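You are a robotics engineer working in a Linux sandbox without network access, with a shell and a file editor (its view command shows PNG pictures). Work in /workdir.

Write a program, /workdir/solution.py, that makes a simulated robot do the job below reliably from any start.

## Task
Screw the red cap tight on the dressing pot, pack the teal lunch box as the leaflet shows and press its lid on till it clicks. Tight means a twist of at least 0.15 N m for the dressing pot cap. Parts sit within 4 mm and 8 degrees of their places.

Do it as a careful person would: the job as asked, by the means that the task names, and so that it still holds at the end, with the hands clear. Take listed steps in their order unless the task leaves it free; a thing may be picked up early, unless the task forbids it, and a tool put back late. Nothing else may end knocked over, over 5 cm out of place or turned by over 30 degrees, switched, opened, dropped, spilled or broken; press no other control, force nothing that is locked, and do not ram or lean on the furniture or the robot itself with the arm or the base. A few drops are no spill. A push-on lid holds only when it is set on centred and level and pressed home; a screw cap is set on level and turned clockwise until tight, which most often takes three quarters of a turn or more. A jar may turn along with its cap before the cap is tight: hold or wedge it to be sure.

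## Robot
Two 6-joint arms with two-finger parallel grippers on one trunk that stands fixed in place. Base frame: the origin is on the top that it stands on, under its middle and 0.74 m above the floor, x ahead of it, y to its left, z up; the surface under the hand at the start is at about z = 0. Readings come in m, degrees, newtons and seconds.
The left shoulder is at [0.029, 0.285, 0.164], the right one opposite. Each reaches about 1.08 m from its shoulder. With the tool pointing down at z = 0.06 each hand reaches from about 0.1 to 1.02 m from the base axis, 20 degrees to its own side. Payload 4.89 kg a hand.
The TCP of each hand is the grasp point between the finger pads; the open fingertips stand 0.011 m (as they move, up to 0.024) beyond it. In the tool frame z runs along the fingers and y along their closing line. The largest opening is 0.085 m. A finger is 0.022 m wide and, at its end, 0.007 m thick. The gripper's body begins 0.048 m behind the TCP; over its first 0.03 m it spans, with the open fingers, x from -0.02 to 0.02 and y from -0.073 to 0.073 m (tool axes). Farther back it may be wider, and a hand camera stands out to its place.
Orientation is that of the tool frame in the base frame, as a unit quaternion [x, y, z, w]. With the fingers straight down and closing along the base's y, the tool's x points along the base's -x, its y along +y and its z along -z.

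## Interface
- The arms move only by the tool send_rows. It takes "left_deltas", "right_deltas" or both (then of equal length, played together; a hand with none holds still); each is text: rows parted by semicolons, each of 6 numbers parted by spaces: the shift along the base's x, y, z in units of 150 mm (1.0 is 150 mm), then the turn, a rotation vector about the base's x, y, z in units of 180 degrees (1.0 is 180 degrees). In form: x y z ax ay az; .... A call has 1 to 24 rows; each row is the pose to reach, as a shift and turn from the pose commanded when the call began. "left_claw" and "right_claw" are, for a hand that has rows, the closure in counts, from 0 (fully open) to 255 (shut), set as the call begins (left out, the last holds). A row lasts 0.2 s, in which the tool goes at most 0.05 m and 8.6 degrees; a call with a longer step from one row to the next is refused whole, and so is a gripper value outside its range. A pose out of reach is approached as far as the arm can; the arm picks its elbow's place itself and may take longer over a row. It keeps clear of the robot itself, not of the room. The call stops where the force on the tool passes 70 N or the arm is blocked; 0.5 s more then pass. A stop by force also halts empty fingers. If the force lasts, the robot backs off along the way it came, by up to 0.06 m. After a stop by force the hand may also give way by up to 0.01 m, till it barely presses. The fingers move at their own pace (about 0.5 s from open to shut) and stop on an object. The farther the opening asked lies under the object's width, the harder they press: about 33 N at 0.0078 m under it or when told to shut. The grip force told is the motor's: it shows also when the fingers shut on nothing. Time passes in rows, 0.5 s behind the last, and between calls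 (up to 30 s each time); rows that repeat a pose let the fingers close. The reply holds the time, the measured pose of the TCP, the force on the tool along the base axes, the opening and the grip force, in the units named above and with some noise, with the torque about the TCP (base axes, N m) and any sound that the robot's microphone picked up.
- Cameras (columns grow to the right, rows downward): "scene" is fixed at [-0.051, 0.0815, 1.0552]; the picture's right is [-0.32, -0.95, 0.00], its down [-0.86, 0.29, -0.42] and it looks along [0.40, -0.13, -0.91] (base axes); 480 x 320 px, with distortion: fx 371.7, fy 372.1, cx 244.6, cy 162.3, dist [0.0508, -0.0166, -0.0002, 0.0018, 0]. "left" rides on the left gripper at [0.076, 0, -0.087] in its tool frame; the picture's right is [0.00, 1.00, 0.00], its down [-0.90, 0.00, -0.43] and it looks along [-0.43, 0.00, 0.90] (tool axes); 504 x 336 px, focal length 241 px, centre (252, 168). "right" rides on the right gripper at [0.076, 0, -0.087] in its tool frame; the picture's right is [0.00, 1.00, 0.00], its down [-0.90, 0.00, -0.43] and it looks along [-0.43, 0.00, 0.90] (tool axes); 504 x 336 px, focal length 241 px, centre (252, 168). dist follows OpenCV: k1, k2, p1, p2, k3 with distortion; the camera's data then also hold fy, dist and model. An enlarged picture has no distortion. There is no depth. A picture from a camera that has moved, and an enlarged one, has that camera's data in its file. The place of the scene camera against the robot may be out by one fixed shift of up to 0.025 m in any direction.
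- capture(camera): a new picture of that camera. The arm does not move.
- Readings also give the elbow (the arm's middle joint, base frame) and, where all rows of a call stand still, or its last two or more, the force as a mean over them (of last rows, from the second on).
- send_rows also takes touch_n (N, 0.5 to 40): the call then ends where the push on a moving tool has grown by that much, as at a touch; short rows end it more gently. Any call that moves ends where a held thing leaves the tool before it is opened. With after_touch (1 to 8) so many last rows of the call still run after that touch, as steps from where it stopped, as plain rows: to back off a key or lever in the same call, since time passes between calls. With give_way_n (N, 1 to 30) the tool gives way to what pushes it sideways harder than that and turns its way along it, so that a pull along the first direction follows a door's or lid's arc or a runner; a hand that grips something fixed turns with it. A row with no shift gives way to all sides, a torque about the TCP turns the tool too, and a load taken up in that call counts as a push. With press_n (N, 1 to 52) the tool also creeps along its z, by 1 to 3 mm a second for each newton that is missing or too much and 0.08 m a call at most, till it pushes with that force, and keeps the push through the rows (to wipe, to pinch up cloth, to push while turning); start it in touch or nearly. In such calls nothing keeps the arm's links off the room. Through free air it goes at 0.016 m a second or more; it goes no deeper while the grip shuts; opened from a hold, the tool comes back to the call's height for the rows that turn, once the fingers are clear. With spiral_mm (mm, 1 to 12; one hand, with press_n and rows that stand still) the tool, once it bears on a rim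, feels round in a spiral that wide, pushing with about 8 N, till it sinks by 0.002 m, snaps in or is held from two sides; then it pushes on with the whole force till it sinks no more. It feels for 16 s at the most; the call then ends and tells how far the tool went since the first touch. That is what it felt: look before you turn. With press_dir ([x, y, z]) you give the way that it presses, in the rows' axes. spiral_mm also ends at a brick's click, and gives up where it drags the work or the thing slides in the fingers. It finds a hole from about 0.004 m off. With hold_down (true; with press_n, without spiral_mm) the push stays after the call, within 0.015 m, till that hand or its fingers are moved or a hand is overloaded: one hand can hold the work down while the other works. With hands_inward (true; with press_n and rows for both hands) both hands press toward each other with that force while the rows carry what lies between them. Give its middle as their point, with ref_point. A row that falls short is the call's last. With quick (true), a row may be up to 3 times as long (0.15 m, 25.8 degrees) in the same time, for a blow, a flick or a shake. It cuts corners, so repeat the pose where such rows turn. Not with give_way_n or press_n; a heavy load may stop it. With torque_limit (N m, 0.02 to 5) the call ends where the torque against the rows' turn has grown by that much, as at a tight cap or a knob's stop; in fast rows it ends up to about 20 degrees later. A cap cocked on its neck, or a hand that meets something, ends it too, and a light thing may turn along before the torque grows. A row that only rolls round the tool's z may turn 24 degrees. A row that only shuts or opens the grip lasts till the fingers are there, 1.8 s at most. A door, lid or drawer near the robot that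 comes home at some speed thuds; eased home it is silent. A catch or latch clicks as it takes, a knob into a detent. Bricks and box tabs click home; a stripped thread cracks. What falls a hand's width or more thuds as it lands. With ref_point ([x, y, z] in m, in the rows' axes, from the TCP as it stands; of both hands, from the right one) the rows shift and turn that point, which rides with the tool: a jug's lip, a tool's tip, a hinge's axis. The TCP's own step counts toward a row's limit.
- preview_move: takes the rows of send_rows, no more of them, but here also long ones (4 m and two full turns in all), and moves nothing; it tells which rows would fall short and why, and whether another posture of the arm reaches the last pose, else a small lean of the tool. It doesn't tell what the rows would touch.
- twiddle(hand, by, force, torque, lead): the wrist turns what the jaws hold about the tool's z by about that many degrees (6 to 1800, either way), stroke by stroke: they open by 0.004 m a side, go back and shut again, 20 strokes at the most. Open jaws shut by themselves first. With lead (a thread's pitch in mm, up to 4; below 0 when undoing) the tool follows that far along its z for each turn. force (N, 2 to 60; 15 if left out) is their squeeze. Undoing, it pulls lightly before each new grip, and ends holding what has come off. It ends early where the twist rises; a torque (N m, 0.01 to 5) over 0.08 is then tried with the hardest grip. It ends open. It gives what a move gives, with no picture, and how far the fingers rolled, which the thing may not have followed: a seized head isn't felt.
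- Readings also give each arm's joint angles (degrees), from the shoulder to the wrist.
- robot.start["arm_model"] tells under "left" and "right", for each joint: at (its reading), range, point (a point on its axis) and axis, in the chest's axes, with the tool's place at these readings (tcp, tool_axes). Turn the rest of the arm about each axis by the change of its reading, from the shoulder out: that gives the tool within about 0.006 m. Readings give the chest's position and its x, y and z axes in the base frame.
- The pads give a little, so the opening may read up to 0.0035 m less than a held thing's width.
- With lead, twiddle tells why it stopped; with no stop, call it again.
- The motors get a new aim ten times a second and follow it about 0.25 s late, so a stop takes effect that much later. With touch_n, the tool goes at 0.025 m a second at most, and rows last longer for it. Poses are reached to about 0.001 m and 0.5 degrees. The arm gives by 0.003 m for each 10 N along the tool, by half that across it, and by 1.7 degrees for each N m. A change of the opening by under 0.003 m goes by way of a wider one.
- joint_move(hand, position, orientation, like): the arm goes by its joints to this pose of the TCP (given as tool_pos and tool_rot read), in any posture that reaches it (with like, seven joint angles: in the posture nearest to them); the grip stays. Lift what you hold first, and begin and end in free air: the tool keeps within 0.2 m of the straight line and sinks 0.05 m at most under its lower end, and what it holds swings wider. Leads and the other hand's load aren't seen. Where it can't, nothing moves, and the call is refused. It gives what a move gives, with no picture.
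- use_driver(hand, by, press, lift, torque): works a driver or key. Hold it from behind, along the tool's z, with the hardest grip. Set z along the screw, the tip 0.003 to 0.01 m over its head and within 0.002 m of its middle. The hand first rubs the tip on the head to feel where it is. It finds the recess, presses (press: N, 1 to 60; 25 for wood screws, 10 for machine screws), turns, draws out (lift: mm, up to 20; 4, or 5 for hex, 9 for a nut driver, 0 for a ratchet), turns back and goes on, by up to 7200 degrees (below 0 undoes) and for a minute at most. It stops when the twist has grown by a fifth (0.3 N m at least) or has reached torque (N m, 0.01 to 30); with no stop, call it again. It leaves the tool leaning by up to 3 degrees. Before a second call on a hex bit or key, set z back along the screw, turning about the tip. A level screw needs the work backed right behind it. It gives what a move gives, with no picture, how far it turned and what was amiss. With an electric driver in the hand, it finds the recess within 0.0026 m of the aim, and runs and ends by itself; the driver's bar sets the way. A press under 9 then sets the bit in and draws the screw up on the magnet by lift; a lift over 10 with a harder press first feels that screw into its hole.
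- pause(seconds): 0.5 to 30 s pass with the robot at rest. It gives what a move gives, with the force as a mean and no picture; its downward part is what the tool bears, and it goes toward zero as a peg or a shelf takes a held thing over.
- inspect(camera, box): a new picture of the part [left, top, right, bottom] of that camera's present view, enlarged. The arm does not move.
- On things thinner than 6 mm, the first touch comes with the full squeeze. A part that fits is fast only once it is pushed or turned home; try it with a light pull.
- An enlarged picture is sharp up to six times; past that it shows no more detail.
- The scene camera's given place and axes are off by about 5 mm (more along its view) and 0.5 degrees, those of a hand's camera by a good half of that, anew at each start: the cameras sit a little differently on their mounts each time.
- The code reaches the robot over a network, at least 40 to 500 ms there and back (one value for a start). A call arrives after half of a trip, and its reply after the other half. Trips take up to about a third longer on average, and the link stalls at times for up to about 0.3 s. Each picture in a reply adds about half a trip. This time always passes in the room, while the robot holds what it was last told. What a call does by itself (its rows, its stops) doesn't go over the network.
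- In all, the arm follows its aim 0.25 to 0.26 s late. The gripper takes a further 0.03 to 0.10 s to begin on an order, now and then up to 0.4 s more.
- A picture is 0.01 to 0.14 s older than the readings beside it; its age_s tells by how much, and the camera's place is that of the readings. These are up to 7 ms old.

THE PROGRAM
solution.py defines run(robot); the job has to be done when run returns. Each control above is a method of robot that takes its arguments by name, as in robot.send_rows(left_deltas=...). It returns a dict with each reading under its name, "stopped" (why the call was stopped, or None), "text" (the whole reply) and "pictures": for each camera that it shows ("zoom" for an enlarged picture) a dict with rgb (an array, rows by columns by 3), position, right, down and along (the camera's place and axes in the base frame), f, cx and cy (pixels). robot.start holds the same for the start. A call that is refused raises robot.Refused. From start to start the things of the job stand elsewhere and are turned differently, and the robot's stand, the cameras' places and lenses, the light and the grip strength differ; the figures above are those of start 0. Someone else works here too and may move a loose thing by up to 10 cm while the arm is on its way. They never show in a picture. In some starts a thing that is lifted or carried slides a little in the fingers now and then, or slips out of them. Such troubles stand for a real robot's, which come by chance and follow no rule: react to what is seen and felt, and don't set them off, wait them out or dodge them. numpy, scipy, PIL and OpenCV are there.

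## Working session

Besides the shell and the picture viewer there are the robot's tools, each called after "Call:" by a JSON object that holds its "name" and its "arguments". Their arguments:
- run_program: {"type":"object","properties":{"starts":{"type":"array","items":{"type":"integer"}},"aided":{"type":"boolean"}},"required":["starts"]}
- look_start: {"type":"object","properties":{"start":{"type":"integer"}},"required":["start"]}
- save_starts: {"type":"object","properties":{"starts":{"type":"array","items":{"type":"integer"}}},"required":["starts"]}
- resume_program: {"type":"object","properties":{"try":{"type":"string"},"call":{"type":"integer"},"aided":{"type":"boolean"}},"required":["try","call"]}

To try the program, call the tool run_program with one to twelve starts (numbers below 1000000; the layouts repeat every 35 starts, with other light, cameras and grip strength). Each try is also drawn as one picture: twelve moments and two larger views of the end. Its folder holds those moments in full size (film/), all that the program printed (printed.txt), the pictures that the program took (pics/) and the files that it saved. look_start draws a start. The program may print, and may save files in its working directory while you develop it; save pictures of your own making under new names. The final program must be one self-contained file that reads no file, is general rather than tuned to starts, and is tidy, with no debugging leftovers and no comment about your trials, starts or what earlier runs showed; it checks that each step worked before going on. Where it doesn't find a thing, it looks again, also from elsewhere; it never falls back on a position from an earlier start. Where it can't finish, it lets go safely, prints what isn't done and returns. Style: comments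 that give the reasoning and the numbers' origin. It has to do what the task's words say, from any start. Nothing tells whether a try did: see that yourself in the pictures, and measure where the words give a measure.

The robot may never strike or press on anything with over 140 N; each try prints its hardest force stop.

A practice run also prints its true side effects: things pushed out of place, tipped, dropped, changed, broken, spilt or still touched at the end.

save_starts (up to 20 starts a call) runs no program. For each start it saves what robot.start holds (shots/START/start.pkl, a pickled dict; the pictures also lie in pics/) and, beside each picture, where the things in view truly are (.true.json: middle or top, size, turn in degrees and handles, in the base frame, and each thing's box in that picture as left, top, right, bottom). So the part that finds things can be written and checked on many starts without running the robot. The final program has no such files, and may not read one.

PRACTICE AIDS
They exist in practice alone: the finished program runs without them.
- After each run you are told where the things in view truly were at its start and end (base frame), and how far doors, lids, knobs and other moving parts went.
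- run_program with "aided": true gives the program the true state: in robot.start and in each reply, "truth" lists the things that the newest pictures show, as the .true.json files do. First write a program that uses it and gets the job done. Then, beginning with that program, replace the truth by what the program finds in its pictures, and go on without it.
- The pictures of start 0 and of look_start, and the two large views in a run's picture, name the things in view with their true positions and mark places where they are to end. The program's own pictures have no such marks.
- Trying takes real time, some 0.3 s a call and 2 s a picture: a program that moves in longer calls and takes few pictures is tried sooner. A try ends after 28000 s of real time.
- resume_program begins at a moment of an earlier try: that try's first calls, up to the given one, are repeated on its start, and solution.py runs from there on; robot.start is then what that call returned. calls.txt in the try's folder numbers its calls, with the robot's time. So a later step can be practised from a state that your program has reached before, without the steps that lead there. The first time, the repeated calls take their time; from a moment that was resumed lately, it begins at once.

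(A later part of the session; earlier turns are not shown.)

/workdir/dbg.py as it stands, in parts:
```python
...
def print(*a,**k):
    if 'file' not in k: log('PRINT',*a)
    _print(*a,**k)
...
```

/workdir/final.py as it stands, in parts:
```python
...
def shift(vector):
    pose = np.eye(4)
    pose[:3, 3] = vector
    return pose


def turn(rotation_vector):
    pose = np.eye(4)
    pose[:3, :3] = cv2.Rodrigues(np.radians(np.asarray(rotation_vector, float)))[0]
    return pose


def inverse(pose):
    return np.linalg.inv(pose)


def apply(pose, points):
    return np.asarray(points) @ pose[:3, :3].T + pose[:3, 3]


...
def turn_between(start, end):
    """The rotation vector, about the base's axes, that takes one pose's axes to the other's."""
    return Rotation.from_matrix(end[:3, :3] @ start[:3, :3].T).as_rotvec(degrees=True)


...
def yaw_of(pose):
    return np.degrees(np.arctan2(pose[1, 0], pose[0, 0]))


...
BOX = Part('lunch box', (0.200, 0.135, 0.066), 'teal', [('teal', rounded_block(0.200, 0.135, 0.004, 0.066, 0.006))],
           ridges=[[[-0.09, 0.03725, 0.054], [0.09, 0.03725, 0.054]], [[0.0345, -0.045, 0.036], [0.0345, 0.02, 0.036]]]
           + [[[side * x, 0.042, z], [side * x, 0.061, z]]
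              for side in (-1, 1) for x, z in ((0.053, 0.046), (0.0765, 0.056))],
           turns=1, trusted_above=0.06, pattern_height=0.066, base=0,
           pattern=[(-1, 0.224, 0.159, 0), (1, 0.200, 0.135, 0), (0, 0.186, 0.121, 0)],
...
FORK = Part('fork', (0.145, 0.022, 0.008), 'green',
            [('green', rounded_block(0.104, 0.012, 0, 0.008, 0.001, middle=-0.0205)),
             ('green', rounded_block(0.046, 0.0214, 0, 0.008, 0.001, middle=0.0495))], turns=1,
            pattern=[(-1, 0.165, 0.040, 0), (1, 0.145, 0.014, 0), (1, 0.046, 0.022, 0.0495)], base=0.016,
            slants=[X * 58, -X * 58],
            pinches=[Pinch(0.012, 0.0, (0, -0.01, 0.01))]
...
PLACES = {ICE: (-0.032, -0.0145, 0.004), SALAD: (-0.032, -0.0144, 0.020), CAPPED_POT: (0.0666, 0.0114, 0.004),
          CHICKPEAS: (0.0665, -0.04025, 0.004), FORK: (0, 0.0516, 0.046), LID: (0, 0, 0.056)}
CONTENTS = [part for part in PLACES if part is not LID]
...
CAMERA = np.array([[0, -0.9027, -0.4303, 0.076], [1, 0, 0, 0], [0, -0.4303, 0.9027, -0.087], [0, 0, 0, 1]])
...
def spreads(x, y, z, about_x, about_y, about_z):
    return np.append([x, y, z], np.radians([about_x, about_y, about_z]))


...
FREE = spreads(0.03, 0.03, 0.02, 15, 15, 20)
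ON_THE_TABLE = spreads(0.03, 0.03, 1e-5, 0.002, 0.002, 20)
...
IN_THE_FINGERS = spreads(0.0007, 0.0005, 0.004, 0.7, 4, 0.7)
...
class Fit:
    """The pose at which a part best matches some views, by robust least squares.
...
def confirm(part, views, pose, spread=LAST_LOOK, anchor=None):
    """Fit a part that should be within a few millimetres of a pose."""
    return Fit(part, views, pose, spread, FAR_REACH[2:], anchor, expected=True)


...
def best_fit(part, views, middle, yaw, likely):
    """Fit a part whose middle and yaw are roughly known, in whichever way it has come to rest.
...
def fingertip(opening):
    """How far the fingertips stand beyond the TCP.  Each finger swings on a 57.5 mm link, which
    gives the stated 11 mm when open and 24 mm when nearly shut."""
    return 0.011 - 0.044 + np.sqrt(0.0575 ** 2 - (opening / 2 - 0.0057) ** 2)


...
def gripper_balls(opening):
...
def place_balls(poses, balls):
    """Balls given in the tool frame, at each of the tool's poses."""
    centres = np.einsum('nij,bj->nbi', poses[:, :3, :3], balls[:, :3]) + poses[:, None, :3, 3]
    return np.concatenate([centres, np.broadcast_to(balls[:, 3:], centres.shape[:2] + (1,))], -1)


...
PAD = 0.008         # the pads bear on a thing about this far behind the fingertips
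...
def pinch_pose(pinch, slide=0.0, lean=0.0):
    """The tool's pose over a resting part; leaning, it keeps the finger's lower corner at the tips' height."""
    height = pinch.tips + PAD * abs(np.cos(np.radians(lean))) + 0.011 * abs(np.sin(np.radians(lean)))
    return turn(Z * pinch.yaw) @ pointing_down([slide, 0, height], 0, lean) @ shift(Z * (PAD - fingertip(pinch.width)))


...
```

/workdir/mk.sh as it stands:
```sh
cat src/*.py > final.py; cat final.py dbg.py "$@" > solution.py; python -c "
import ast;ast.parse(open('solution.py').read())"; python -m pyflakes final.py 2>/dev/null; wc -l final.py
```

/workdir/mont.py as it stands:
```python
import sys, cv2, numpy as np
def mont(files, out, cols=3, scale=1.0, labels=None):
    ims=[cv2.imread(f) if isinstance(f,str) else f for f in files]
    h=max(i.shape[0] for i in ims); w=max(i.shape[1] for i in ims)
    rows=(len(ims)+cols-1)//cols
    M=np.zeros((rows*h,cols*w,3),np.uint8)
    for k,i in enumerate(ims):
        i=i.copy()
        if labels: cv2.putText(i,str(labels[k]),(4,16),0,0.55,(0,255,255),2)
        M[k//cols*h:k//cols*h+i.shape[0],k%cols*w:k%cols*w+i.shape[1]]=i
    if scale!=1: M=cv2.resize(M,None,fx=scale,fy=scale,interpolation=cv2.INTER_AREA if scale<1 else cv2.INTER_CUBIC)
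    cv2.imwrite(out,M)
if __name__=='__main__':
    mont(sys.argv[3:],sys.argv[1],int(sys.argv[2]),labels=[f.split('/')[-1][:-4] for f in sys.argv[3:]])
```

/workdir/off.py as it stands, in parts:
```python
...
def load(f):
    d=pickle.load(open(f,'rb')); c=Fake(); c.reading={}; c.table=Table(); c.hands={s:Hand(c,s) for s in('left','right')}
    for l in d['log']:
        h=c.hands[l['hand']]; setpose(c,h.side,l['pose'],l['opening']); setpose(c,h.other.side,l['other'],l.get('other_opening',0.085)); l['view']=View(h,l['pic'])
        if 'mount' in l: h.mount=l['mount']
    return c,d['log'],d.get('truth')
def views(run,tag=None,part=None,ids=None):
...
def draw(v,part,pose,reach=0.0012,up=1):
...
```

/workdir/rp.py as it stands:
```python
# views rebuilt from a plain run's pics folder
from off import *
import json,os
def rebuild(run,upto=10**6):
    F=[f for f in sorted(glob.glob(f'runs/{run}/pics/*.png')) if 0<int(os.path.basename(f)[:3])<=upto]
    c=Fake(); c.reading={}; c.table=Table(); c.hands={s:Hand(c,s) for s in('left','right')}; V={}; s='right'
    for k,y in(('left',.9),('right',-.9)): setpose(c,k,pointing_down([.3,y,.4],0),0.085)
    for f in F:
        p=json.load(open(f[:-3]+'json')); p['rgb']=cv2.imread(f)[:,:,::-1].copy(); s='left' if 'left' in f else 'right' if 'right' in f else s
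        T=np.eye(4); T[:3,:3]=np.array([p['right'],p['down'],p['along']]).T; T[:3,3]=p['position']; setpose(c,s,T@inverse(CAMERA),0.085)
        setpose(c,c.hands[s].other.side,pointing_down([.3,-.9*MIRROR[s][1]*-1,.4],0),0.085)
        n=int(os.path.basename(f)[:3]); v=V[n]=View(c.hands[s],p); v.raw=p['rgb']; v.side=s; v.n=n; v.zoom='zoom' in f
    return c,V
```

```bash
cd /workdir && cat mkres.py e_res.py; cat t_353.py | head -40; sed -n 420,640p final.py
```

```text
# mkres.py RUN CALL FIRSTSTEP [packed names]  -> e_res.py: sets the state from the run's views and goes on with the job
import sys,pickle,numpy as np
run,call,first=sys.argv[1],int(sys.argv[2]),int(sys.argv[3])
D=pickle.load(open(f'runs/{run}/views.pkl','rb')); V=[v for v in D['views'] if v['call']<=call]; v=V[-1]
gains={s:[w['gains'] for w in V if w['side']==s][-1].tolist() for s in('left','right')}
boards={n:v['truth'][t] for n,t in (('grey board','grey lunch box board'),('white board','white lunch box board'))}
open('e_res.py','w').write(f'''
def _resume(robot):
    cell=Cell(robot); P={{p.name:p for p in (BOX,ICE,SALAD,POT,CAP,CAPPED_POT,CHICKPEAS,FORK,LID,LEAFLET,*BOARDS)}}
    cell.table.poses={{P[k]:np.array(t) for k,t in { {k:t.tolist() for k,t in v['things'].items()} }.items()}}
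    for k,(c,yaw) in { {k:(t['centre'],t['yaw']) for k,t in boards.items()} }.items(): cell.table.poses[P[k]]=shift([c[0],c[1],0])@turn(Z*(yaw+90))
    for s,m in { {s:m.tolist() for s,m in D['mounts'].items()} }.items(): cell.hands[s].mount=np.array(m); cell.hands[s].gains=np.array({gains}[s],np.float32)
    steps = [('find the parts', Cell.explore), ('screw the cap tight', cap_pot)]
    steps += [(f'pack the {{part.name}}', pack, part) for part in CONTENTS]
    steps += [('check the packing', check_packing), ('press the lid on', close_box)]
    cell.cap_is_tight={first}>1; cell.table.packed=set(CONTENTS[:max(0,{first}-2)]); steps=steps[{first}:]
    while steps and persist(cell, *steps[0][1:]): steps.pop(0)
    print('left',steps)
_run=_resume
''')

def _resume(robot):
    cell=Cell(robot); P={p.name:p for p in (BOX,ICE,SALAD,POT,CAP,CAPPED_POT,CHICKPEAS,FORK,LID,LEAFLET,*BOARDS)}
    cell.table.poses={P[k]:np.array(t) for k,t in {'leaflet': [[0.838670567945424, 0.0, 0.5446390350150271, 0.5225], [0.0, 1.0, 0.0, -0.0025], [-0.5446390350150271, 0.0, 0.838670567945424, 0.0], [0.0, 0.0, 0.0, 1.0]], 'lid': [[0.9946746696564395, -0.09769217063025383, 0.032841153167904605, 0.3990103172329852], [0.0994298037059989, 0.9934526222556963, -0.05626367805497125, -0.3396539432858777], [-0.027129608895723814, 0.05922944479594823, 0.9978756722108896, 0.005987406623181389], [0.0, 0.0, 0.0, 1.0]], 'lunch box': [[0.14706016909633463, -0.9891275482289202, 1.2711575016630413e-08, 0.2184828709384587], [0.9891275482289221, 0.1470601690963348, 1.308223240937333e-08, 0.01674059751818071], [-1.4809362839768723e-08, 1.0649493720120274e-08, 0.9999999999999998, -5.648388388643664e-08], [0.0, 0.0, 0.0, 1.0]], 'ice brick': [[0.1477255389550119, -0.9890283945066749, 2.5841605192288824e-08, 0.22799584065258208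], [0.9890283945066712, 0.14772553895501134, -1.9418483780584216e-08, -0.017182037949681664], [1.5387966782946657e-08, 2.842668727691043e-08, 0.9999999999999976, 0.004000020164611712], [0.0, 0.0, 0.0, 1.0]], 'salad tub': [[0.14568547972842152, -0.9893309562508866, 2.9584725791502577e-08, 0.2285046983769404], [0.9893309562508895, 0.14568547972842247, 2.7410290624025228e-08, -0.016777679991427076], [-3.1427914003646637e-08, 2.5275803718737172e-08, 1.0000000000000016, 0.02000000823625522], [0.0, 0.0, 0.0, 1.0]], 'capped dressing pot': [[0.15239582301583174, -0.9883195399906457, -8.6743291289854e-09, 0.21824247310929856], [0.9883195399906476, 0.15239582301583202, 3.09252717110517e-08, 0.08359841283396745], [-2.9242118784706803e-08, -1.3285891208783726e-08, 0.9999999999999994, 0.003999907749344645], [0.0, 0.0, 0.0, 1.0]], 'chickpea tub': [[-0.14716106251709396, 0.9891125424737269, 7.971392882636311e-09, 0.26787250454833034], [-0.989112542473729, -0.14716106251709296, 2.6825900012455205e-08, 0.07644507062348899], [2.7706912811686957e-08, -3.9368767325139035e-09, 0.9999999999999983, 0.003999903303847089], [0.0, 0.0, 0.0, 1.0]], 'fork': [[-0.9994871239311285, -0.03198146609381729, 0.0016355189920525856, 0.34049791632163406], [0.03197270346148698, -0.9994755810269779, -0.005129245963668558, -0.12126162867797878], [0.0017987021007363838, -0.005074323332424053, 0.9999855078517241, 0.0], [0.0, 0.0, 0.0, 1.0]]}.items()}
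    for k,(c,yaw) in {'grey board': ([0.356, -0.265, 0.004], -90.0), 'white board': ([0.356, 0.25, 0.008], -90.0)}.items(): cell.table.poses[P[k]]=shift([c[0],c[1],0])@turn(Z*(yaw+90))
    for s,m in {'right': [[0.9999935905796257, -0.0010307164504272364, 0.003428764101895472, 0.0006188341711314318], [0.0010360636546864065, 0.9999982494418642, -0.001558103112972838, 0.000636521703764581], [-0.0034271521371345933, 0.0015616455443015285, 0.9999929079205624, -0.0027666211038696576], [0.0, 0.0, 0.0, 1.0]], 'left': [[0.9999996827884807, 0.0001767592714921491, -0.000776646056476613, -5.928686769663899e-05], [-0.00017639463952034588, 0.9999998742089735, 0.00046953910139602183, 0.0006558418453614606], [0.0007767289541708678, -0.0004694019562517229, 0.9999995881768826, -0.0005227614966928052], [0.0, 0.0, 0.0, 1.0]]}.items(): cell.hands[s].mount=np.array(m); cell.hands[s].gains=np.array({'left': [0.9749999642372131, 1.0, 1.0545588731765747], 'right': [0.9501895904541016, 1.0, 1.0877982378005981]}[s],np.float32)
    steps = [('find the parts', Cell.explore), ('screw the cap tight', cap_pot)]
    steps += [(f'pack the {part.name}', pack, part) for part in CONTENTS]
    steps += [('check the packing', check_packing), ('press the lid on', close_box)]
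    cell.cap_is_tight=6>1; cell.table.packed=set(CONTENTS[:max(0,6-2)]); steps=steps[6:]
    while steps and persist(cell, *steps[0][1:]): steps.pop(0)
    print('left',steps)
_run=_resume
from rp import *
c,V=rebuild('043_start353')
cap=np.array([0.044,-0.037,0.007]); ims=[];lab=[]
for n,v in V.items():
    px=v.project(cap)
    if n>125 and not v.zoom and (abs(px-[252,130])<[60,60]).all() and np.linalg.norm(v.camera[:3,3]-cap)<0.3:
        d=unit(v.camera[:3,3]-cap)
        if any(np.linalg.norm(d-e)<0.2 for e in lab): continue
        up=4; im=cv2.resize(img(v),None,fx=up,fy=up,interpolation=cv2.INTER_CUBIC)
        for z,col in((0,(0,255,0)),(0.03,(255,0,255))):
            for a in range(0,360,8):
                p=(v.project(apply(turn(Z*a),[0.052,0,z]))+.5)*up; cv2.circle(im,(int(p[0]),int(p[1])),1,col,-1)
        x,y=(px*up).astype(int); ims.append(im[max(0,y-230):y+230,x-250:x+250]); lab.append(d)
mont(ims[:6],'v/m.png',3,labels=[l.round(2) for l in lab])
        light = np.log(lines[..., 2] + 10)
        thin = light - ndimage.grey_opening(light, (1, 2 * glint + 1))
        behind = ndimage.maximum_filter1d(shares, glint + 1, origin=glint // 2)
        shares = np.maximum(shares, np.minimum(ramp(thin, 0.12, 0.1), behind))
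    lines, shares, offsets = lines[:, glint:-glint], shares[:, glint:-glint], offsets[glint:-glint]

    def falls(values):      # the mean over four pixels before each place, less that over four behind it
        total = np.cumsum(values, axis=1)
        return (2 * total[:, 8:-8] - total[:, :-16] - total[:, 16:]) / 8

    step, nearness = falls(shares), 1 - 0.3 * (offsets[8:-8] / (reach + 1)) ** 2
    rows, best = np.arange(len(step)), (step * nearness).argmax(1)
    found = step[rows, best] > 0.4
    if any_edge:
        contrast = np.linalg.norm(falls(np.log(lines + 12)), axis=2)
        sharpest = contrast.argmax(1)
        best = np.where(found, best, sharpest)
        found |= (contrast[rows, sharpest] > 0.25) & (np.abs(sharpest - count) < count)
    # The edge lies at the steepest change of colour close to that step.
    slope = np.linalg.norm(lines[:, 2:] - lines[:, :-2], axis=2)[rows[:, None], best[:, None] + np.arange(3, 13)]
    weight = (slope - 0.6 * slope.max(1, keepdims=True)).clip(0) + 1e-6
    return offsets[best + 4] + 0.5 * (weight @ np.arange(10)) / weight.sum(1), found


def find_ridges(view, pixels, across, half_width, reach):
    """Along each line, the middle of a bright stripe: (offset in pixels, its contrast)."""
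    fine = 4        # samples in half a stripe
    step = np.maximum(half_width, 0.9)[:, None] / fine
    count = int(np.ceil(reach / np.median(step))) + 1
    offsets = np.arange(-count - 2 * fine, count + 2 * fine + 1) * step
    lines = np.mean([view.sample(pixels[:, None] + offsets[..., None] * across[:, None]
                                 + slide * across[:, None, ::-1] * [1, -1]) for slide in (-2, 0, 2)], axis=0)
    light = np.log(lines[..., 1] + 2 * lines[..., 2] + 30)
    flank = np.append(-np.ones(fine - 1), 0)
    stripe = np.concatenate([flank, np.full(2 * fine - 1, 2 * fine / (2 * fine - 1)), flank[::-1]])
    stripe -= stripe.mean()
    contrast = ndimage.correlate1d(light, stripe / stripe.clip(0).sum(), axis=1)[:, 2 * fine:-2 * fine]
    best = (contrast * (1 - 0.4 * np.linspace(-1, 1, 2 * count + 1) ** 2))[:, 1:-1].argmax(1) + 1
    before, peak, after = (contrast[np.arange(len(best)), best + k] for k in (-1, 0, 1))
    between = np.clip((after - before) / (4 * peak - 2 * before - 2 * after + 1e-9), -1, 1)
    return (best - count + between) * step[:, 0], peak


def find_edges(view, part, pose, reach, any_edge=False, only=None):
    """Match the part's outline and ridges, or only its outline of one colour, to the picture,
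    within reach of where they should be.

    Returns the matched points (part frame), for each the plane through the camera on which the
    picture puts it (camera frame, scaled to give distances in pixels), and how many were tried."""
    lines = list(outline_points(view, part, pose))
    if len(part.ridges) and angle_between(view.camera[:3, 3] - apply(pose, part.ridges[0, 0]), pose[:3, 2]) < 65:
        points, across = [], []
        for start, end in part.ridges:
            count = int(np.ceil(np.linalg.norm(end - start) / min(0.004, part.radius / 14)))
            points.append(start + (end - start) * (np.arange(count)[:, None] + 0.5) / count)
            along = np.diff(view.project(apply(pose, [start, end])), axis=0)
            across.append(np.repeat(unit(along[:, ::-1] * [1, -1]), count, axis=0))
        lines.append((None, np.vstack(points), np.vstack(across)))
    matched, planes, tried = [np.zeros((0, 3))], [np.zeros((0, 3))], 0
    for colour, points, directions in lines:
        others, world = view.things.keys() - {part}, apply(pose, points)
        # An edge does not show behind another thing, nor before one of its own colour.
        shown = (view.shows(world) & ~view.crosses(others, world)
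                 & ~view.crosses([other for other in others if other.colour == colour], world, np.inf))
        if not shown.any() or only not in (None, colour):
            continue
        points, directions = points[shown], directions[shown]
        pixels, size = view.project(apply(pose, points)), view.pixel_size(apply(pose, points))
        pixel_reach = np.clip(reach / np.median(size), 2, 60)
        if colour is None:
            offsets, contrast = find_ridges(view, pixels, directions, WALL / 2 / size, pixel_reach)
            found = contrast > 0.06
            if part is not BOX:     # the box's walls and dividers could pass for a tub's rim
                found &= colour_share(view.sample((pixels + offsets[:, None] * directions)[None]), 'teal')[0] < 0.5
        else:
            offsets, found = find_steps(view, colour, pixels, directions, np.median(size), pixel_reach, any_edge)
        edge = ((pixels - view.centre) * directions).sum(1) + offsets
        matched.append(points[found])
        planes.append((np.column_stack([directions, -edge / view.focal]) / size[:, None])[found])
        tried += len(points)
    return np.vstack(matched), np.vstack(planes), tried


def nudge(six):
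    """A small move: a shift, then a rotation vector in radians."""
    return shift(six[:3]) @ turn(np.degrees(six[3:]))


def spreads(x, y, z, about_x, about_y, about_z):
    return np.append([x, y, z], np.radians([about_x, about_y, about_z]))


# How far a fit may be expected to move a part from the first guess.
FREE = spreads(0.03, 0.03, 0.02, 15, 15, 20)
ON_THE_TABLE = spreads(0.03, 0.03, 1e-5, 0.002, 0.002, 20)
LAST_LOOK = spreads(0.003, 0.003, 1e-4, 0.1, 0.1, 2)
IN_THE_BOX = spreads(0.01, 0.01, 0.01, 4, 4, 10)
# In the tool's axes.  The flat pads fix three of these, and a load slides along the fingers first.
IN_THE_FINGERS = spreads(0.0007, 0.0005, 0.004, 0.7, 4, 0.7)
SHAKEN = spreads(0.008, 0.001, 0.008, 1.4, 10, 1.4)
MOUNT = spreads(0.004, 0.004, 0.004, 0.4, 0.4, 0.4)     # a little over the stated error of a hand camera
# How far from their expected places edges are looked for, round by round.
FAR_REACH = (0.016, 0.012, 0.007, 0.004, 0.002, 0.0012)
NEAR_REACH = (0.006, 0.003, 0.0015, 0.0012)


class Fit:
    """The pose at which a part best matches some views, by robust least squares.

    spread tells how far it may differ from the guess, about the anchor (the part's middle if left
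    out).  With a hand given, the place of that hand's camera is solved for too.  A part that is
    expected at the guess may do without its colour in the last rounds.  shares tells for each
    view what share of the edges in sight were found where the pose puts them."""

    def __init__(self, part, views, guess, spread=FREE, reaches=FAR_REACH, anchor=None, hand=None, expected=False):
        anchor = guess @ shift(part.middle) if anchor is None else anchor
        stiffness = 1 / np.append(spread, MOUNT) ** 2
        moved = np.zeros(12)
        self.part, self.pose = part, guess
        for reach in reaches:
            edges = [find_edges(view, part, self.pose, reach, expected and reach <= 0.002) for view in views]
            for _ in range(4):
                normal, pull = np.diag(stiffness), -stiffness * moved
                for view, (points, planes, _) in zip(views, edges):
                    slopes, misses = self.misses(view, points, planes, anchor @ shift(moved[:3]))
                    slopes[:, 6:] *= view.hand is hand
                    # Blur shifts an edge by up to 0.6 mm toward its darker side, so that much is no miss.
                    tolerance = max(0.6, max(0.0006, reach / 4) / view.pixel_size(self.pose[:3, 3]))
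                    # Neighbouring edge points share their errors, so each counts as good to 3 pixels.
                    weighted = slopes / (1 + (misses / tolerance) ** 2)[:, None] ** 1.5 / 3 ** 2
                    normal, pull = normal + weighted.T @ slopes, pull - weighted.T @ misses
                change = np.linalg.solve(normal, pull)
                pivot = anchor @ shift(moved[:3])
                self.pose = pivot @ nudge(change[:6]) @ inverse(pivot) @ self.pose
                moved += change
                if hand is not None:
                    hand.mount = hand.mount @ nudge(change[6:])
        self.doubt = np.sqrt(np.diag(np.linalg.inv(normal)))[:6]
        self.hits = np.array([(np.abs(self.misses(view, points, planes, anchor)[1])
                               < max(1.0, 0.0008 / view.pixel_size(self.pose[:3, 3]))).sum()
                              for view, (points, planes, _) in zip(views, edges)])
        self.tried = np.array([tried for _, _, tried in edges])
        self.shares = self.hits / np.maximum(self.tried, 20)
        self.share = self.hits.sum() / max(self.tried.sum(), 20)

    def misses(self, view, points, planes, pivot):
        """By how many pixels each point misses its edge, and how that changes with the unknowns."""
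        world = apply(self.pose, points)
        in_camera, in_pivot = apply(inverse(view.camera), world), apply(inverse(pivot), world)
        normals = planes @ view.camera[:3, :3].T @ pivot[:3, :3]
        slopes = np.hstack([normals, np.cross(in_pivot, normals), -planes, -np.cross(in_camera, planes)])
        return slopes, (planes * in_camera).sum(1)


def confirm(part, views, pose, spread=LAST_LOOK, anchor=None):
    """Fit a part that should be within a few millimetres of a pose."""
    return Fit(part, views, pose, spread, FAR_REACH[2:], anchor, expected=True)


def looks_wrong(part, pose, views):
    """Whether a view shows a blank face where the pose has the marked one, or the reverse."""
    patch = np.stack(np.meshgrid(*[np.linspace(-0.31, 0.31, 40)] * 2, [0.0]), -1).reshape(-1, 3) * min(part.size[:2])
    for view, side in itertools.product(views, (1, -1) if part.marked else ()):
        points = apply(pose, patch + part.middle * (1 + side))
        if (angle_between(view.camera[:3, 3] - points[0], side * pose[:3, 2]) < 60 and view.shows(points).all()
                and not view.crosses(view.things.keys() - {part}, points).any()):
            light = np.log(view.sample(view.project(points).reshape(40, 40, 2)).sum(-1) + 20)
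            grain = np.std(light - cv2.GaussianBlur(light, (0, 0), 6))
            if (grain > 0.05) != (side == part.marked):     # blank faces give under 0.035, marked ones over 0.07
                return True
    return False


def lacks_a_piece(fit, views):
    """Whether a fit of the capped pot rests on one colour alone, as on the open pot or the loose cap."""
    for colour, _ in fit.part.pieces if fit.part is CAPPED_POT else ():
        edges = [find_edges(view, fit.part, fit.pose, 0.002, only=colour) for view in views]
        if sum(len(points) for points, _, _ in edges) < 0.35 * sum(tried for _, _, tried in edges):
            return True
    return False


def lowest(part, pose):
    return apply(pose, part.hull)[:, 2].min()


def best_fit(part, views, middle, yaw, likely):
    """Fit a part whose middle and yaw are roughly known, in whichever way it has come to rest.
    Some likely poses are among the first guesses, which tells apart poses that look alike."""
    def merit(fit):     # nothing sinks into the table, and things mostly stand upright
        return (fit.share - 0.3 * (looks_wrong(part, fit.pose, views) or lacks_a_piece(fit, views))
                - 0.1 * round(tilt_of(fit.pose) / 90) - 40 * max(0, -0.001 - lowest(part, fit.pose)))

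    def fits(rest, yaws):
        return [Fit(part, views, shift(middle) @ turn(Z * angle) @ turn(rest) @ shift(-part.middle), spread)
                for angle in yaws]

    # The slim fork shows little of a roll about its length; it rests either flat or on its edge.
    spread = FREE / [1, 1, 1, 30 if part is FORK else 1, 1, 1]
    # A nearly square blot tells little about the yaw.
    upright = [0] if not part.turns else yaw + np.arange(0, 360 / part.turns, 180 if part.size[0] > 0.1 else 45)
    best = max(fits(0 * Z, upright) + [Fit(part, views, pose, spread) for pose in likely], key=merit)
    if part is SALAD:       # its two halves look alike, and one may have been taken for the other
        best = max([best] + [Fit(part, views, best.pose @ shift(X * x), spread) for x in (-0.062, 0.062)], key=merit)
    # Dropped, a part may lean on something, or have toppled.
    yaws = yaw + np.arange(0, 360, 180 if part.size[0] > 0.1 else 45)
    for tilt in (90, 180, 45, 135) if part.sides else (90, 30, 55) if part is FORK else (30, 55):
        if merit(best) < 0.78:      # a true fit of a thing in plain sight scores more
            for axis in (X, Y) if part.turns == 2 else (X, Y, -X, -Y) if part.turns else (Y,):
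                best = max([best] + fits(axis * tilt, upright if tilt == 180 else yaws), key=merit)
    best = Fit(part, views, best.pose, spread)
    # Tilt and height are the least sure.  Across a board's edge a small part leans by 10 degrees
    # or more, and the lid by 3; if it leans less, it simply lies flat on something.
    if tilt_of(best.pose) < np.degrees(0.7 * BOARD_TOP / part.size[0]):
        level = turn(Z * yaw_of(best.pose))
        level[:3, 3] = apply(best.pose, part.middle) - part.middle
        height = np.round(level[2, 3] / BOARD_TOP) * BOARD_TOP
        if abs(height - level[2, 3]) < 0.003 and 0 <= height <= 2 * BOARD_TOP:
            flat = Fit(part, views, shift(Z * (height - level[2, 3])) @ level, ON_THE_TABLE, NEAR_REACH)
            flat.shares, flat.share, flat.doubt = best.shares, best.share, best.doubt
            return flat
```

```bash
cd /workdir && ls runs/047_start365/pics | grep png | tail -32 | tr '\n' ' '; python - <<E
import cv2,glob
from mont import mont
F=sorted(glob.glob('runs/047_start365/pics/*.png'))
mont([cv2.imread(x) for x in F[-26:-20]],'v/m.png',3)
E
```

```text
467_zoom.png 469_zoom.png 471_right.png 472_zoom.png 474_right.png 475_zoom.png 478_right.png 492_right.png 510_zoom.png 512_zoom.png 514_zoom.png 516_zoom.png 518_zoom.png 520_zoom.png 522_zoom.png 524_zoom.png 526_zoom.png 528_zoom.png 530_zoom.png 533_zoom.png 537_zoom.png 540_zoom.png 542_zoom.png 545_zoom.png 547_zoom.png 549_zoom.png 551_zoom.png 553_zoom.png 555_zoom.png 557_zoom.png 559_zoom.png 562_zoom.png 
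```

View /workdir/v/m.png

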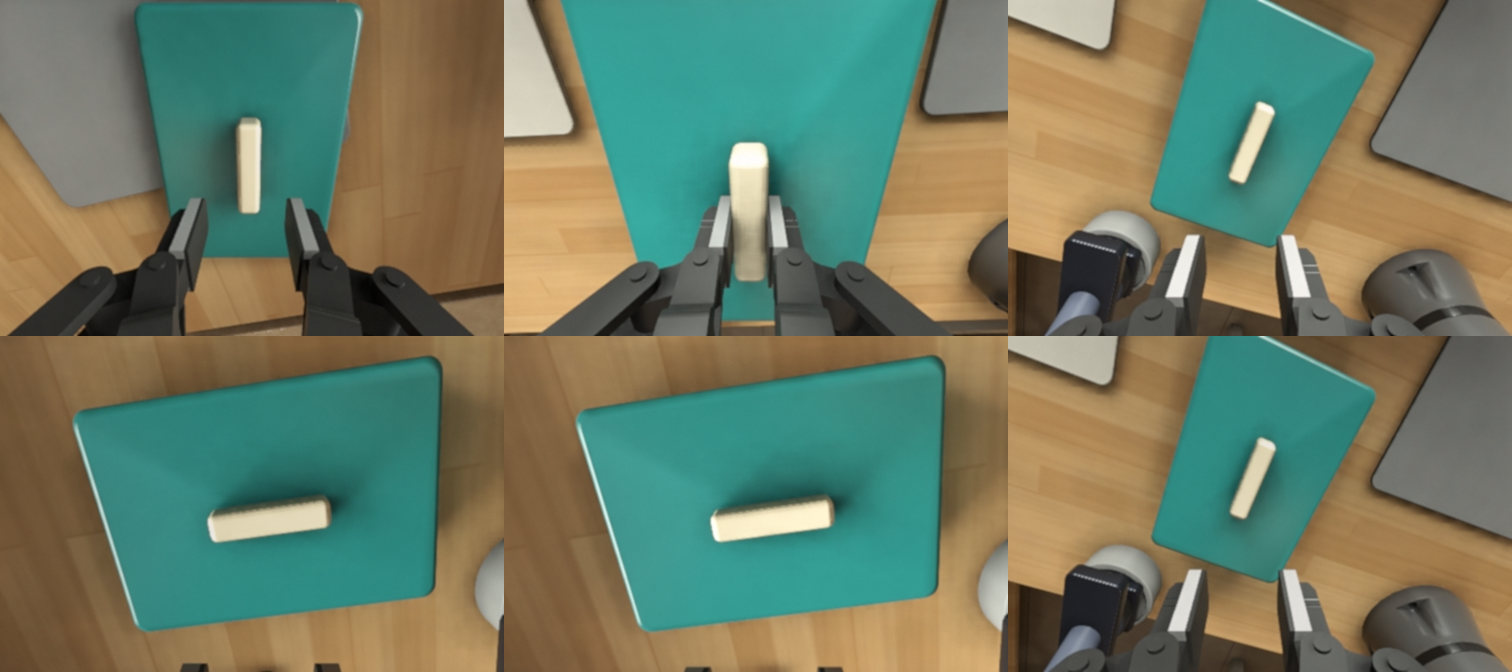

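```bash
cd /workdir && sh mk.sh
```

```text
2220 final.py
```

Call:
{"name": "run_program", "arguments": {"starts": [364,365], "aided": true}}

```text
start 364: the program ran to its end; ended at 584 s after 377 calls; force stops 0; side effects: none; picture: runs/048_start364/film.png
truly, at the start (base frame, m): teal lunch box middle [0.374, 0.11, 0.033], turned -73.0 degrees; ice brick middle [0.05, 0.212, 0.008], turned -55.0 degrees; salad tub middle [0.464, 0.432, 0.028], turned 135.0 degrees; chickpea tub middle [0.204, 0.064, 0.028], turned -56.0 degrees; dressing pot middle [0.157, -0.089, 0.028], turned 175.0 degrees; lunch fork middle [0.33, 0.366, 0.02], turned -84.0 degrees; dressing pot cap middle [0.169, -0.253, 0.007], turned 25.0 degrees; lunch box lid middle [0.404, -0.222, 0.026], turned -178.0 degrees; white lunch box board middle [0.354, 0.368, 0.008], turned -84.0 degrees; lunch box leaflet middle [0.618, 0.111, 0.133], turned -89.0 degrees; grey lunch box board middle [0.356, -0.165, 0.004], turned -90.0 degrees
truly, at the end (base frame, m): teal lunch box middle [0.376, 0.111, 0.033], turned -74.0 degrees; salad tub middle [0.353, 0.137, 0.04], turned 106.0 degrees; chickpea tub middle [0.357, 0.036, 0.032], turned -74.0 degrees; dressing pot middle [0.406, 0.05, 0.032], turned -173.0 degrees; lunch fork middle [0.426, 0.125, 0.05], turned -74.0 degrees; dressing pot cap middle [0.406, 0.05, 0.058], turned -42.0 degrees; lunch box lid middle [0.376, 0.111, 0.074], turned 106.0 degrees; grey lunch box board middle [0.356, -0.165, 0.004], turned -90.0 degrees; lunch box leaflet middle [0.618, 0.111, 0.133], turned -89.0 degrees; white lunch box board middle [0.354, 0.368, 0.008], turned -84.0 degrees
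The lunch box is packed and shut.
real 529 cpu 38 calls 377 pics 115

start 365: the program ran to its end; ended at 829 s after 466 calls; force stops 0; side effects: none; picture: runs/048_start365/film.png
truly, at the start (base frame, m): teal lunch box middle [0.208, -0.101, 0.033], turned -3.0 degrees; ice brick middle [0.22, 0.241, 0.015], turned 26.0 degrees; salad tub middle [0.496, 0.209, 0.027], turned -120.0 degrees; chickpea tub middle [0.409, -0.09, 0.028], turned -105.0 degrees; dressing pot middle [0.334, -0.221, 0.032], turned 13.0 degrees; lunch fork middle [0.332, 0.15, 0.02], turned -90.0 degrees; dressing pot cap middle [0.143, -0.224, 0.007], turned 134.0 degrees; lunch box lid middle [0.407, -0.469, 0.026], turned 76.0 degrees; lunch box leaflet middle [0.606, -0.1, 0.133], turned -90.0 degrees; white lunch box board middle [0.356, 0.15, 0.008], turned -90.0 degrees; grey lunch box board middle [0.359, -0.361, 0.004], turned -89.0 degrees
truly, at the end (base frame, m): teal lunch box middle [0.257, -0.083, 0.033], turned -2.0 degrees; salad tub middle [0.225, -0.097, 0.04], turned -2.0 degrees; chickpea tub middle [0.323, -0.124, 0.032], turned 178.0 degrees; dressing pot middle [0.324, -0.074, 0.032], turned 125.0 degrees; lunch fork middle [0.261, -0.032, 0.05], turned -2.0 degrees; dressing pot cap middle [0.324, -0.074, 0.058], turned 97.0 degrees; lunch box lid middle [0.257, -0.083, 0.074], turned -2.0 degrees; white lunch box board middle [0.356, 0.15, 0.008], turned -90.0 degrees; lunch box leaflet middle [0.606, -0.1, 0.133], turned -90.0 degrees; grey lunch box board middle [0.359, -0.361, 0.004], turned -89.0 degrees
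Setback: the fork does not sit in its place.
The lunch box is packed and shut.
real 714 cpu 59 calls 466 pics 139
```

```bash
cd /workdir; grep -n -E "calibrate|sight_box|fork|release|PRINT|touch_top|coax" runs/048_start364/log.txt | cut -c1-260 | tail -24; echo; grep -E "calibrate|sight_box|fork|release|PRINT|touch_top|coax|examine lunch" runs/048_start365/log.txt | cut -c1-260 | tail -34; tail -16 runs/048_start365/log.txt | cut -c1-250
```

```text
1:[ 20 p  9 t37] calibrate right at [374. 110.  33.] err [-0.1 -0.2 -0. ] tilt 0.0/0 dyaw -0.4 [0.53, 0.95] mount [-1.4  0.2  4. ] [ 0.17 -0.13 -0.06]
2:[ 30 p 14 t52] calibrate left at [374. 110.  33.] err [ 0.1 -0.3  0. ] tilt 0.0/0 dyaw -0.4 [0.51, 0.95] mount [ 0.4 -1.   1.8] [-0.03  0.21  0.06]
6:[ 55 p 30 t85] examine fork at [330. 366.  20.] err [ 0.1 -0.2 -0.1] tilt 6.8/0 dyaw -0.5 sh [0.79 0.82] n [192 139] doubt 0.3
32:[160 p 60 t264] release capped dressing pot 0
38:[182 p 67 t303] sight_box at [374. 109.  33.] err [-0.3 -0.7  0. ] tilt 0.0/0 dyaw -0.6
40:[189 p 67 t312] release ice brick [-0.1  0.  16.1]
44:[200 p 69 t334] touch_top left lean 0 high -0.3
50:[223 p 76 t364] sight_box at [374. 109.  33.] err [-0.1 -1.1 -0. ] tilt 0.0/0 dyaw -0.4
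52:[229 p 76 t372] release salad tub [-0.7 -0.3  1.2]
59:[255 p 85 t410] sight_box at [374. 109.  33.] err [ 0.1 -0.7  0. ] tilt 0.0/0 dyaw -0.2
61:[258 p 85 t417] release capped dressing pot [ 0.6 -0.9  1.8]
68:[286 p 94 t452] sight_box at [375. 110.  33.] err [ 1.3 -0.1  0. ] tilt 0.0/0 dyaw -0.3
70:[293 p 94 t461] release chickpea tub [ 0.  -0.2 18. ]
72:[306 p100 t476] examine fork at [330. 365.  19.] err [ 0.4 -0.7 -0.6] tilt 6.9/0 dyaw -0.4 sh [0.97 0.61] n [186 142] doubt 0.4
73:[306 p100 t476] pick fork right cost 36.4 lean 0 open 0.036 tool yaw 96 goal [0.424 0.125 0.068]
74:[312 p101 t491] feel False off [ 0.7 -0.6  1.5] [-0.3 -0.3  0.1] last fit fork at [330. 366.  19.] err [ 0.3 -0.3 -0.6] tilt 6.9/0 dyaw -0.4 sh [0.78] n [134] doubt 0.5
76:[316 p102 t496] in hand fork at [427. 125.  92.] err [0.4 0.2 0. ] tilt 0.0/6 dyaw 0.2 moved [ 0.1 -0.5 -1. ] [ 0.1  0.2 -0.3] sh [0.91] [115]
77:[317 p103 t496] sight_box at [374. 109.  33.] err [ 0.2 -1.   0. ] tilt 0.0/0 dyaw 0.1
79:[323 p103 t502] release fork [-0.4  0.  21.6]
80:[330 p105 t514] look_into_box fork at [424. 124.  50.] err [-0.1  0.4  0. ] tilt 0.0/0 dyaw -0.5 sh [0.83 0.84] n [83 85] doubt 0.9 misfit [0.4 0.2]
83:[334 p105 t520] touch_top left lean 0 high 1.0
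84:[341 p107 t529] look_into_box salad tub at [351. 137.  40.] err [ 1.  -0.4 -0.2] tilt 0.5/0 dyaw -0.6 sh [0.96 1.  ] n [ 92 110] doubt 0.9 misfit [1.1 0.5] | capped dressing pot at [404.  49.  32.] err [ 0.5 -0.5  0.3] tilt 0.2/0 dyaw -0.0 sh [0.77 0.97] n 
95:[370 p113 t571] release lid [ 0.5  1.2 -0.1]
97:[377 p115 t583] PRINT The lunch box is packed and shut.

[ 19 p  9 t41] calibrate right at [ 209. -101.   33.] err [ 0.9 -0.3  0. ] tilt 0.0/0 dyaw 0.5 [0.94, 0.55] mount [ 2.2 -1.3  7.1] [-0.2   0.22  0.03]
[ 30 p 14 t64] calibrate left at [ 209. -101.   33.] err [ 0.8 -0.4  0. ] tilt 0.0/0 dyaw 0.6 [0.99, 0.56] mount [-0.7  1.7  5.3] [-0.06 -0.22 -0.01]
[ 54 p 30 t98] examine fork at [333. 150.  18.] err [ 1.1 -0.5 -2.2] tilt 30.2/0 dyaw 0.2 sh [0.45 0.71] n [138 191] doubt 0.4
[101 p 52 t182] release dressing pot 0
[128 p 58 t229] release cap 0
[209 p 68 t383] release capped dressing pot 0
[232 p 75 t426] sight_box None
[240 p 79 t441] examine lunch box at [257. -83.  33.] err [ 0.2 -0.1 -0. ] tilt 0.0/0 dyaw 0.1 sh [1. 1.] n [160 157] doubt 0.5
[245 p 81 t453] sight_box at [257. -83.  33.] err [ 0.  -0.1 -0. ] tilt 0.0/0 dyaw 0.0
[258 p 81 t470] release ice brick [ 0.4  0.1 17.2]
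[268 p 83 t489] touch_top right lean 0 high -0.2
[289 p 90 t522] sight_box at [257. -83.  33.] err [ 0.2 -0.1 -0. ] tilt 0.0/0 dyaw 0.1
[297 p 90 t534] release salad tub [ 0.7 -1.4  0.3]
[321 p 99 t579] sight_box at [258. -84.  33.] err [ 0.8  0.2 -0. ] tilt 0.0/0 dyaw -0.0
[327 p 99 t590] release capped dressing pot [-0.9 -0.7  5. ]
[357 p108 t645] sight_box at [256. -84.  33.] err [-0.6 -0.1  0. ] tilt 0.0/0 dyaw 0.1
[362 p108 t655] release chickpea tub [ 0.6  1.2 16.3]
[374 p114 t670] examine fork at [332. 150.  20.] err [ 0.  -0.3  0. ] tilt 0.0/0 dyaw 0.1 sh [0.62 0.57] n [181 178] doubt 0.3
[374 p114 t670] pick fork left cost 32.6 lean 0 open 0.036 tool yaw -90 goal [ 0.259 -0.033  0.068]
[379 p115 t685] feel False off [-1.4 -0.6 -1.5] [-0.1 -0.1  0. ] last fit fork at [332. 150.  20.] err [-0.3  0.3 -0. ] tilt 0.0/0 dyaw 0.0 sh [0.64] n [130] doubt 0.5
[384 p116 t693] in hand fork at [260. -32.  94.] err [-1.  -0.3  0.1] tilt 0.2/0 dyaw 0.1 moved [ 0.  -0.2 -0.5] [ 0.   0.  -0.2] sh [0.83] [96]
[385 p117 t693] sight_box at [258. -85.  33.] err [ 1.1 -0.8  0. ] tilt 0.0/0 dyaw 0.1
[389 p117 t699] release fork [-0.2  0.1 23.3]
[397 p119 t712] look_into_box fork at [261. -33.  50.] err [ 0.8  0.1 -0. ] tilt 0.0/0 dyaw -0.1 sh [0.8  0.77] n [ 76 119] doubt 0.6 misfit [2.  0.1]
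[402 p119 t724] touch_top right lean 0 high 3.7
[403 p119 t726] PRINT Setback: the fork does not sit in its place.
[410 p123 t733] examine lunch box at [257. -84.  33.] err [0.2 0.  0. ] tilt 0.0/0 dyaw -0.1 sh [0.93 1.  ] n [135 133] doubt 0.4
[416 p127 t740] examine fork at [260. -33.  51.] err [-0.4 -0.5  0.8] tilt 2.7/0 dyaw -0.4 sh [0.63 0.81] n [104 182] doubt 0.3
[420 p129 t749] look_into_box fork at [261. -33.  50.] err [ 0.6 -0.4  0. ] tilt 0.0/0 dyaw -0.3 sh [0.73 0.71] n [122  98] doubt 0.5 misfit [1.7 0.1]
[424 p129 t757] touch_top right lean 0 high 1.7
[430 p131 t766] look_into_box salad tub at [226. -98.  40.] err [ 0.5 -0.5  0.2] tilt 1.0/0 dyaw 0.1 sh [1.   0.82] n [ 91 119] doubt 0.8 misfit [1.2 1.1] | capped dressing pot at [324. -74.  33.] err [0.7 0.6 1.3] tilt 1.0/0 dyaw -0.0 sh [0.74 0.73] n [35 52]
[459 p137 t816] release lid [ 0.4  0.4 -3.2]
[466 p139 t829] PRINT The lunch box is packed and shut.
[423 p129 t755] feel False off [1.3 0.6 1.2] [ 0.1  0.2 -0.2]
[424 p129 t757] feel True off [0.3 1.5 9.7] [ 0.1  0.2 -0.1]
[424 p129 t757] touch_top right lean 0 high 1.7
[430 p131 t766] look_into_box salad tub at [226. -98.  40.] err [ 0.5 -0.5  0.2] tilt 1.0/0 dyaw 0.1 sh [1.   0.82] n [ 91 119] doubt 0.8 misfit [1.2 1.1] | capped dressing pot at [324. -74.  33.] err [0.7 0.6 1.3] tilt 1.0/0 dyaw -0.0 sh [0.74 0.73]
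[436 p135 t776] examine lid at [ 407. -469.   26.] err [ 0.  -0.1 -0. ] tilt 0.0/0 dyaw 0.0 sh [0.89 0.85] n [165 149] doubt 0.7
[436 p135 t776] pick lid right cost 25.2 lean 0 open 0.040 tool yaw -104 goal [ 0.257 -0.083  0.056]
[442 p136 t787] feel False off [ 0.8 -2.5 -0.1] [ 0.1 -0.2 -0.2] last fit lid at [ 407. -469.   26.] err [-0.   0.3 -0. ] tilt 0.0/0 dyaw -0.4 sh [0.72] n [126] doubt 0.8
[444 p136 t790] pick grip 0.0158 30.6
[447 p137 t799] in hand lid at [257. -83. 105.] err [ 0.   0.6 -0.4] tilt 0.2/0 dyaw 0.1 moved [-0.2 -0.2  0.1] [0. 0. 0.] sh [0.84] [100]
[455 p137 t809] feel True off [ 0.3 -0.7 11.6] [0.3 0.2 0.1]
[456 p137 t809]      r {'press_n': 15} [255.6 -83.3  98.6] j6 -138.2 F [-2.6, -2.2, 13.6] T [-0.16, 0.0, -0.01] 0.0158  []
[457 p137 t811]      r {'press_n': 25} [255.3 -83.6  97.6] j6 -138.2 F [-2.9, -4.1, 23.1] T [-0.2, 0.0, -0.01] 0.0158  ['heard: snap']
[458 p137 t813]      r {'press_n': 35} [255.8 -83.2  94.3] j6 -138.2 F [-4.0, -6.0, 32.3] T [-0.29, 0.14, 0.02] 0.0158  []
[459 p137 t816] release lid [ 0.4  0.4 -3.2]
[466 p139 t829] look_into_box lid at [257. -84.  72.] err [ 0.5 -0.9 -1.5] tilt 0.0/0 dyaw 0.1 sh [1.  0.9] n [152 144] doubt 0.7 misfit [0.7 0.2]
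[466 p139 t829] PRINT The lunch box is packed and shut.
```

```bash
cd /workdir && export OMP_NUM_THREADS=1 OPENBLAS_NUM_THREADS=1 && cat > t_364.py <<'E'
from rp import *
c,V=rebuild('047_start364',430)
D=pickle.load(open('runs/048_start364/views.pkl','rb'))
for s,m in D['mounts'].items(): c.hands[s].mount=m
box=shift([0.376,0.110,0])@turn(Z*-73.3)
f=Fit(BOX,[V[414],V[416]],box,ON_THE_TABLE); box=f.pose; print('after',box[:3,3]*1000,yaw_of(box),f.shares)
th={BOX:box,**{p:box@shift(PLACES[p]) for p in CONTENTS[:4]}}
for v in V.values(): v.things=dict(th)
v=V[405]; tool=v.stated@inverse(CAMERA); print('tool in box',(inverse(box)@tool)[:3,3]*1000, turn_between(box,tool))
v.links=place_balls(tool[None],gripper_balls(0.011))[0]; v.links=v.links[np.linalg.norm(v.links[:,:3]-v.stated[:3,3],axis=1)>v.links[:,3]+0.02]; V[406].links=v.links
g=tool@inverse(pinch_pose(FORK.pinches[0])@turn(Z*180)); pads=tool@shift(Z*(fingertip(0.011)-PAD))
ff=confirm(FORK,[v],g,IN_THE_FINGERS/[1,1,1.5,1,8,1],pads); print('fork in box',(inverse(box)@ff.pose)[:3,3]*1000,turn_between(box,ff.pose),ff.share)
V[406].things[FORK]=ff.pose
fb=confirm(BOX,[V[406]],box,spreads(0.003,0.003,0.0015,0.002,0.002,2)); print('sight',(inverse(box)@fb.pose)[:3,3]*1000,turn_between(box,fb.pose),fb.share,fb.tried,fb.doubt)
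ims=[draw(v,FORK,ff.pose,up=1),draw(V[406],BOX,fb.pose)]
for a,b in((419,422),):
    fit=best_fit(FORK,[V[a],V[b]],apply(box,[0,0.048,0.053]),yaw_of(box),[box@shift(PLACES[FORK])])
    P=inverse(box)@fit.pose; print(P[:3,3]*1000,turn_between(np.eye(4),P),fit.shares)
    ims+=[draw(V[a],FORK,fit.pose),draw(V[b],FORK,fit.pose)]
    for r in(0,-12,-23,-30,-40):
        fit=Fit(FORK,[V[a],V[b]],box@shift([0,0.048,0.053])@turn(X*r)@shift(-FORK.middle),FREE/[1,1,1,30,1,1]); P=inverse(box)@fit.pose; print(r,P[:3,3]*1000,turn_between(np.eye(4),P),fit.shares)
mont(ims,'v/m.png',2)
E
python t_364.py
```

```text
after [375.86499505 106.8409334   -0.00007045] -72.83105956495072 [0.27878788 0.73493976]
tool in box [ -3.54257841  52.79491772 112.82157033] [  53.46366141 -171.39589081   -0.13856063]
fork in box [-3.49103087 53.04770638 89.80724944] [-0.06482598  0.44162135  0.38230073] 0.6756756756756757
sight [-2.65040338  0.6734092   0.42618595] [-0.00000169  0.00000057 -0.07835467] 0.7466666666666667 [75] [0.00077502 0.00052583 0.00066266 0.00003491 0.00003491 0.00677925]
[-4.2451066  49.13885058 45.2289457 ] [-0.82777815  0.47211043 -0.77417412] [0.60645161 0.67816092]
0 [-4.27988559 49.20086547 45.14848502] [-0.00908653  0.53731527 -0.74614908] [0.61290323 0.67816092]
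-12 [-4.18367344 48.26996598 46.53252498] [-12.06752208  -0.28011649  -1.12042471] [0.63870968 0.81609195]
-23 [-4.24167907 47.52824591 47.99079843] [-23.07788802  -0.75143103  -1.26250192] [0.64516129 0.82758621]
-30 [-4.418447   47.05401835 49.04307281] [-29.95889452  -0.92774048  -1.17445877] [0.56149733 0.75757576]
-40 [-5.98236115 44.53053643 52.07286262] [-40.00971962  -1.93181623  -3.50128632] [0.39130435 0.53205128]
```

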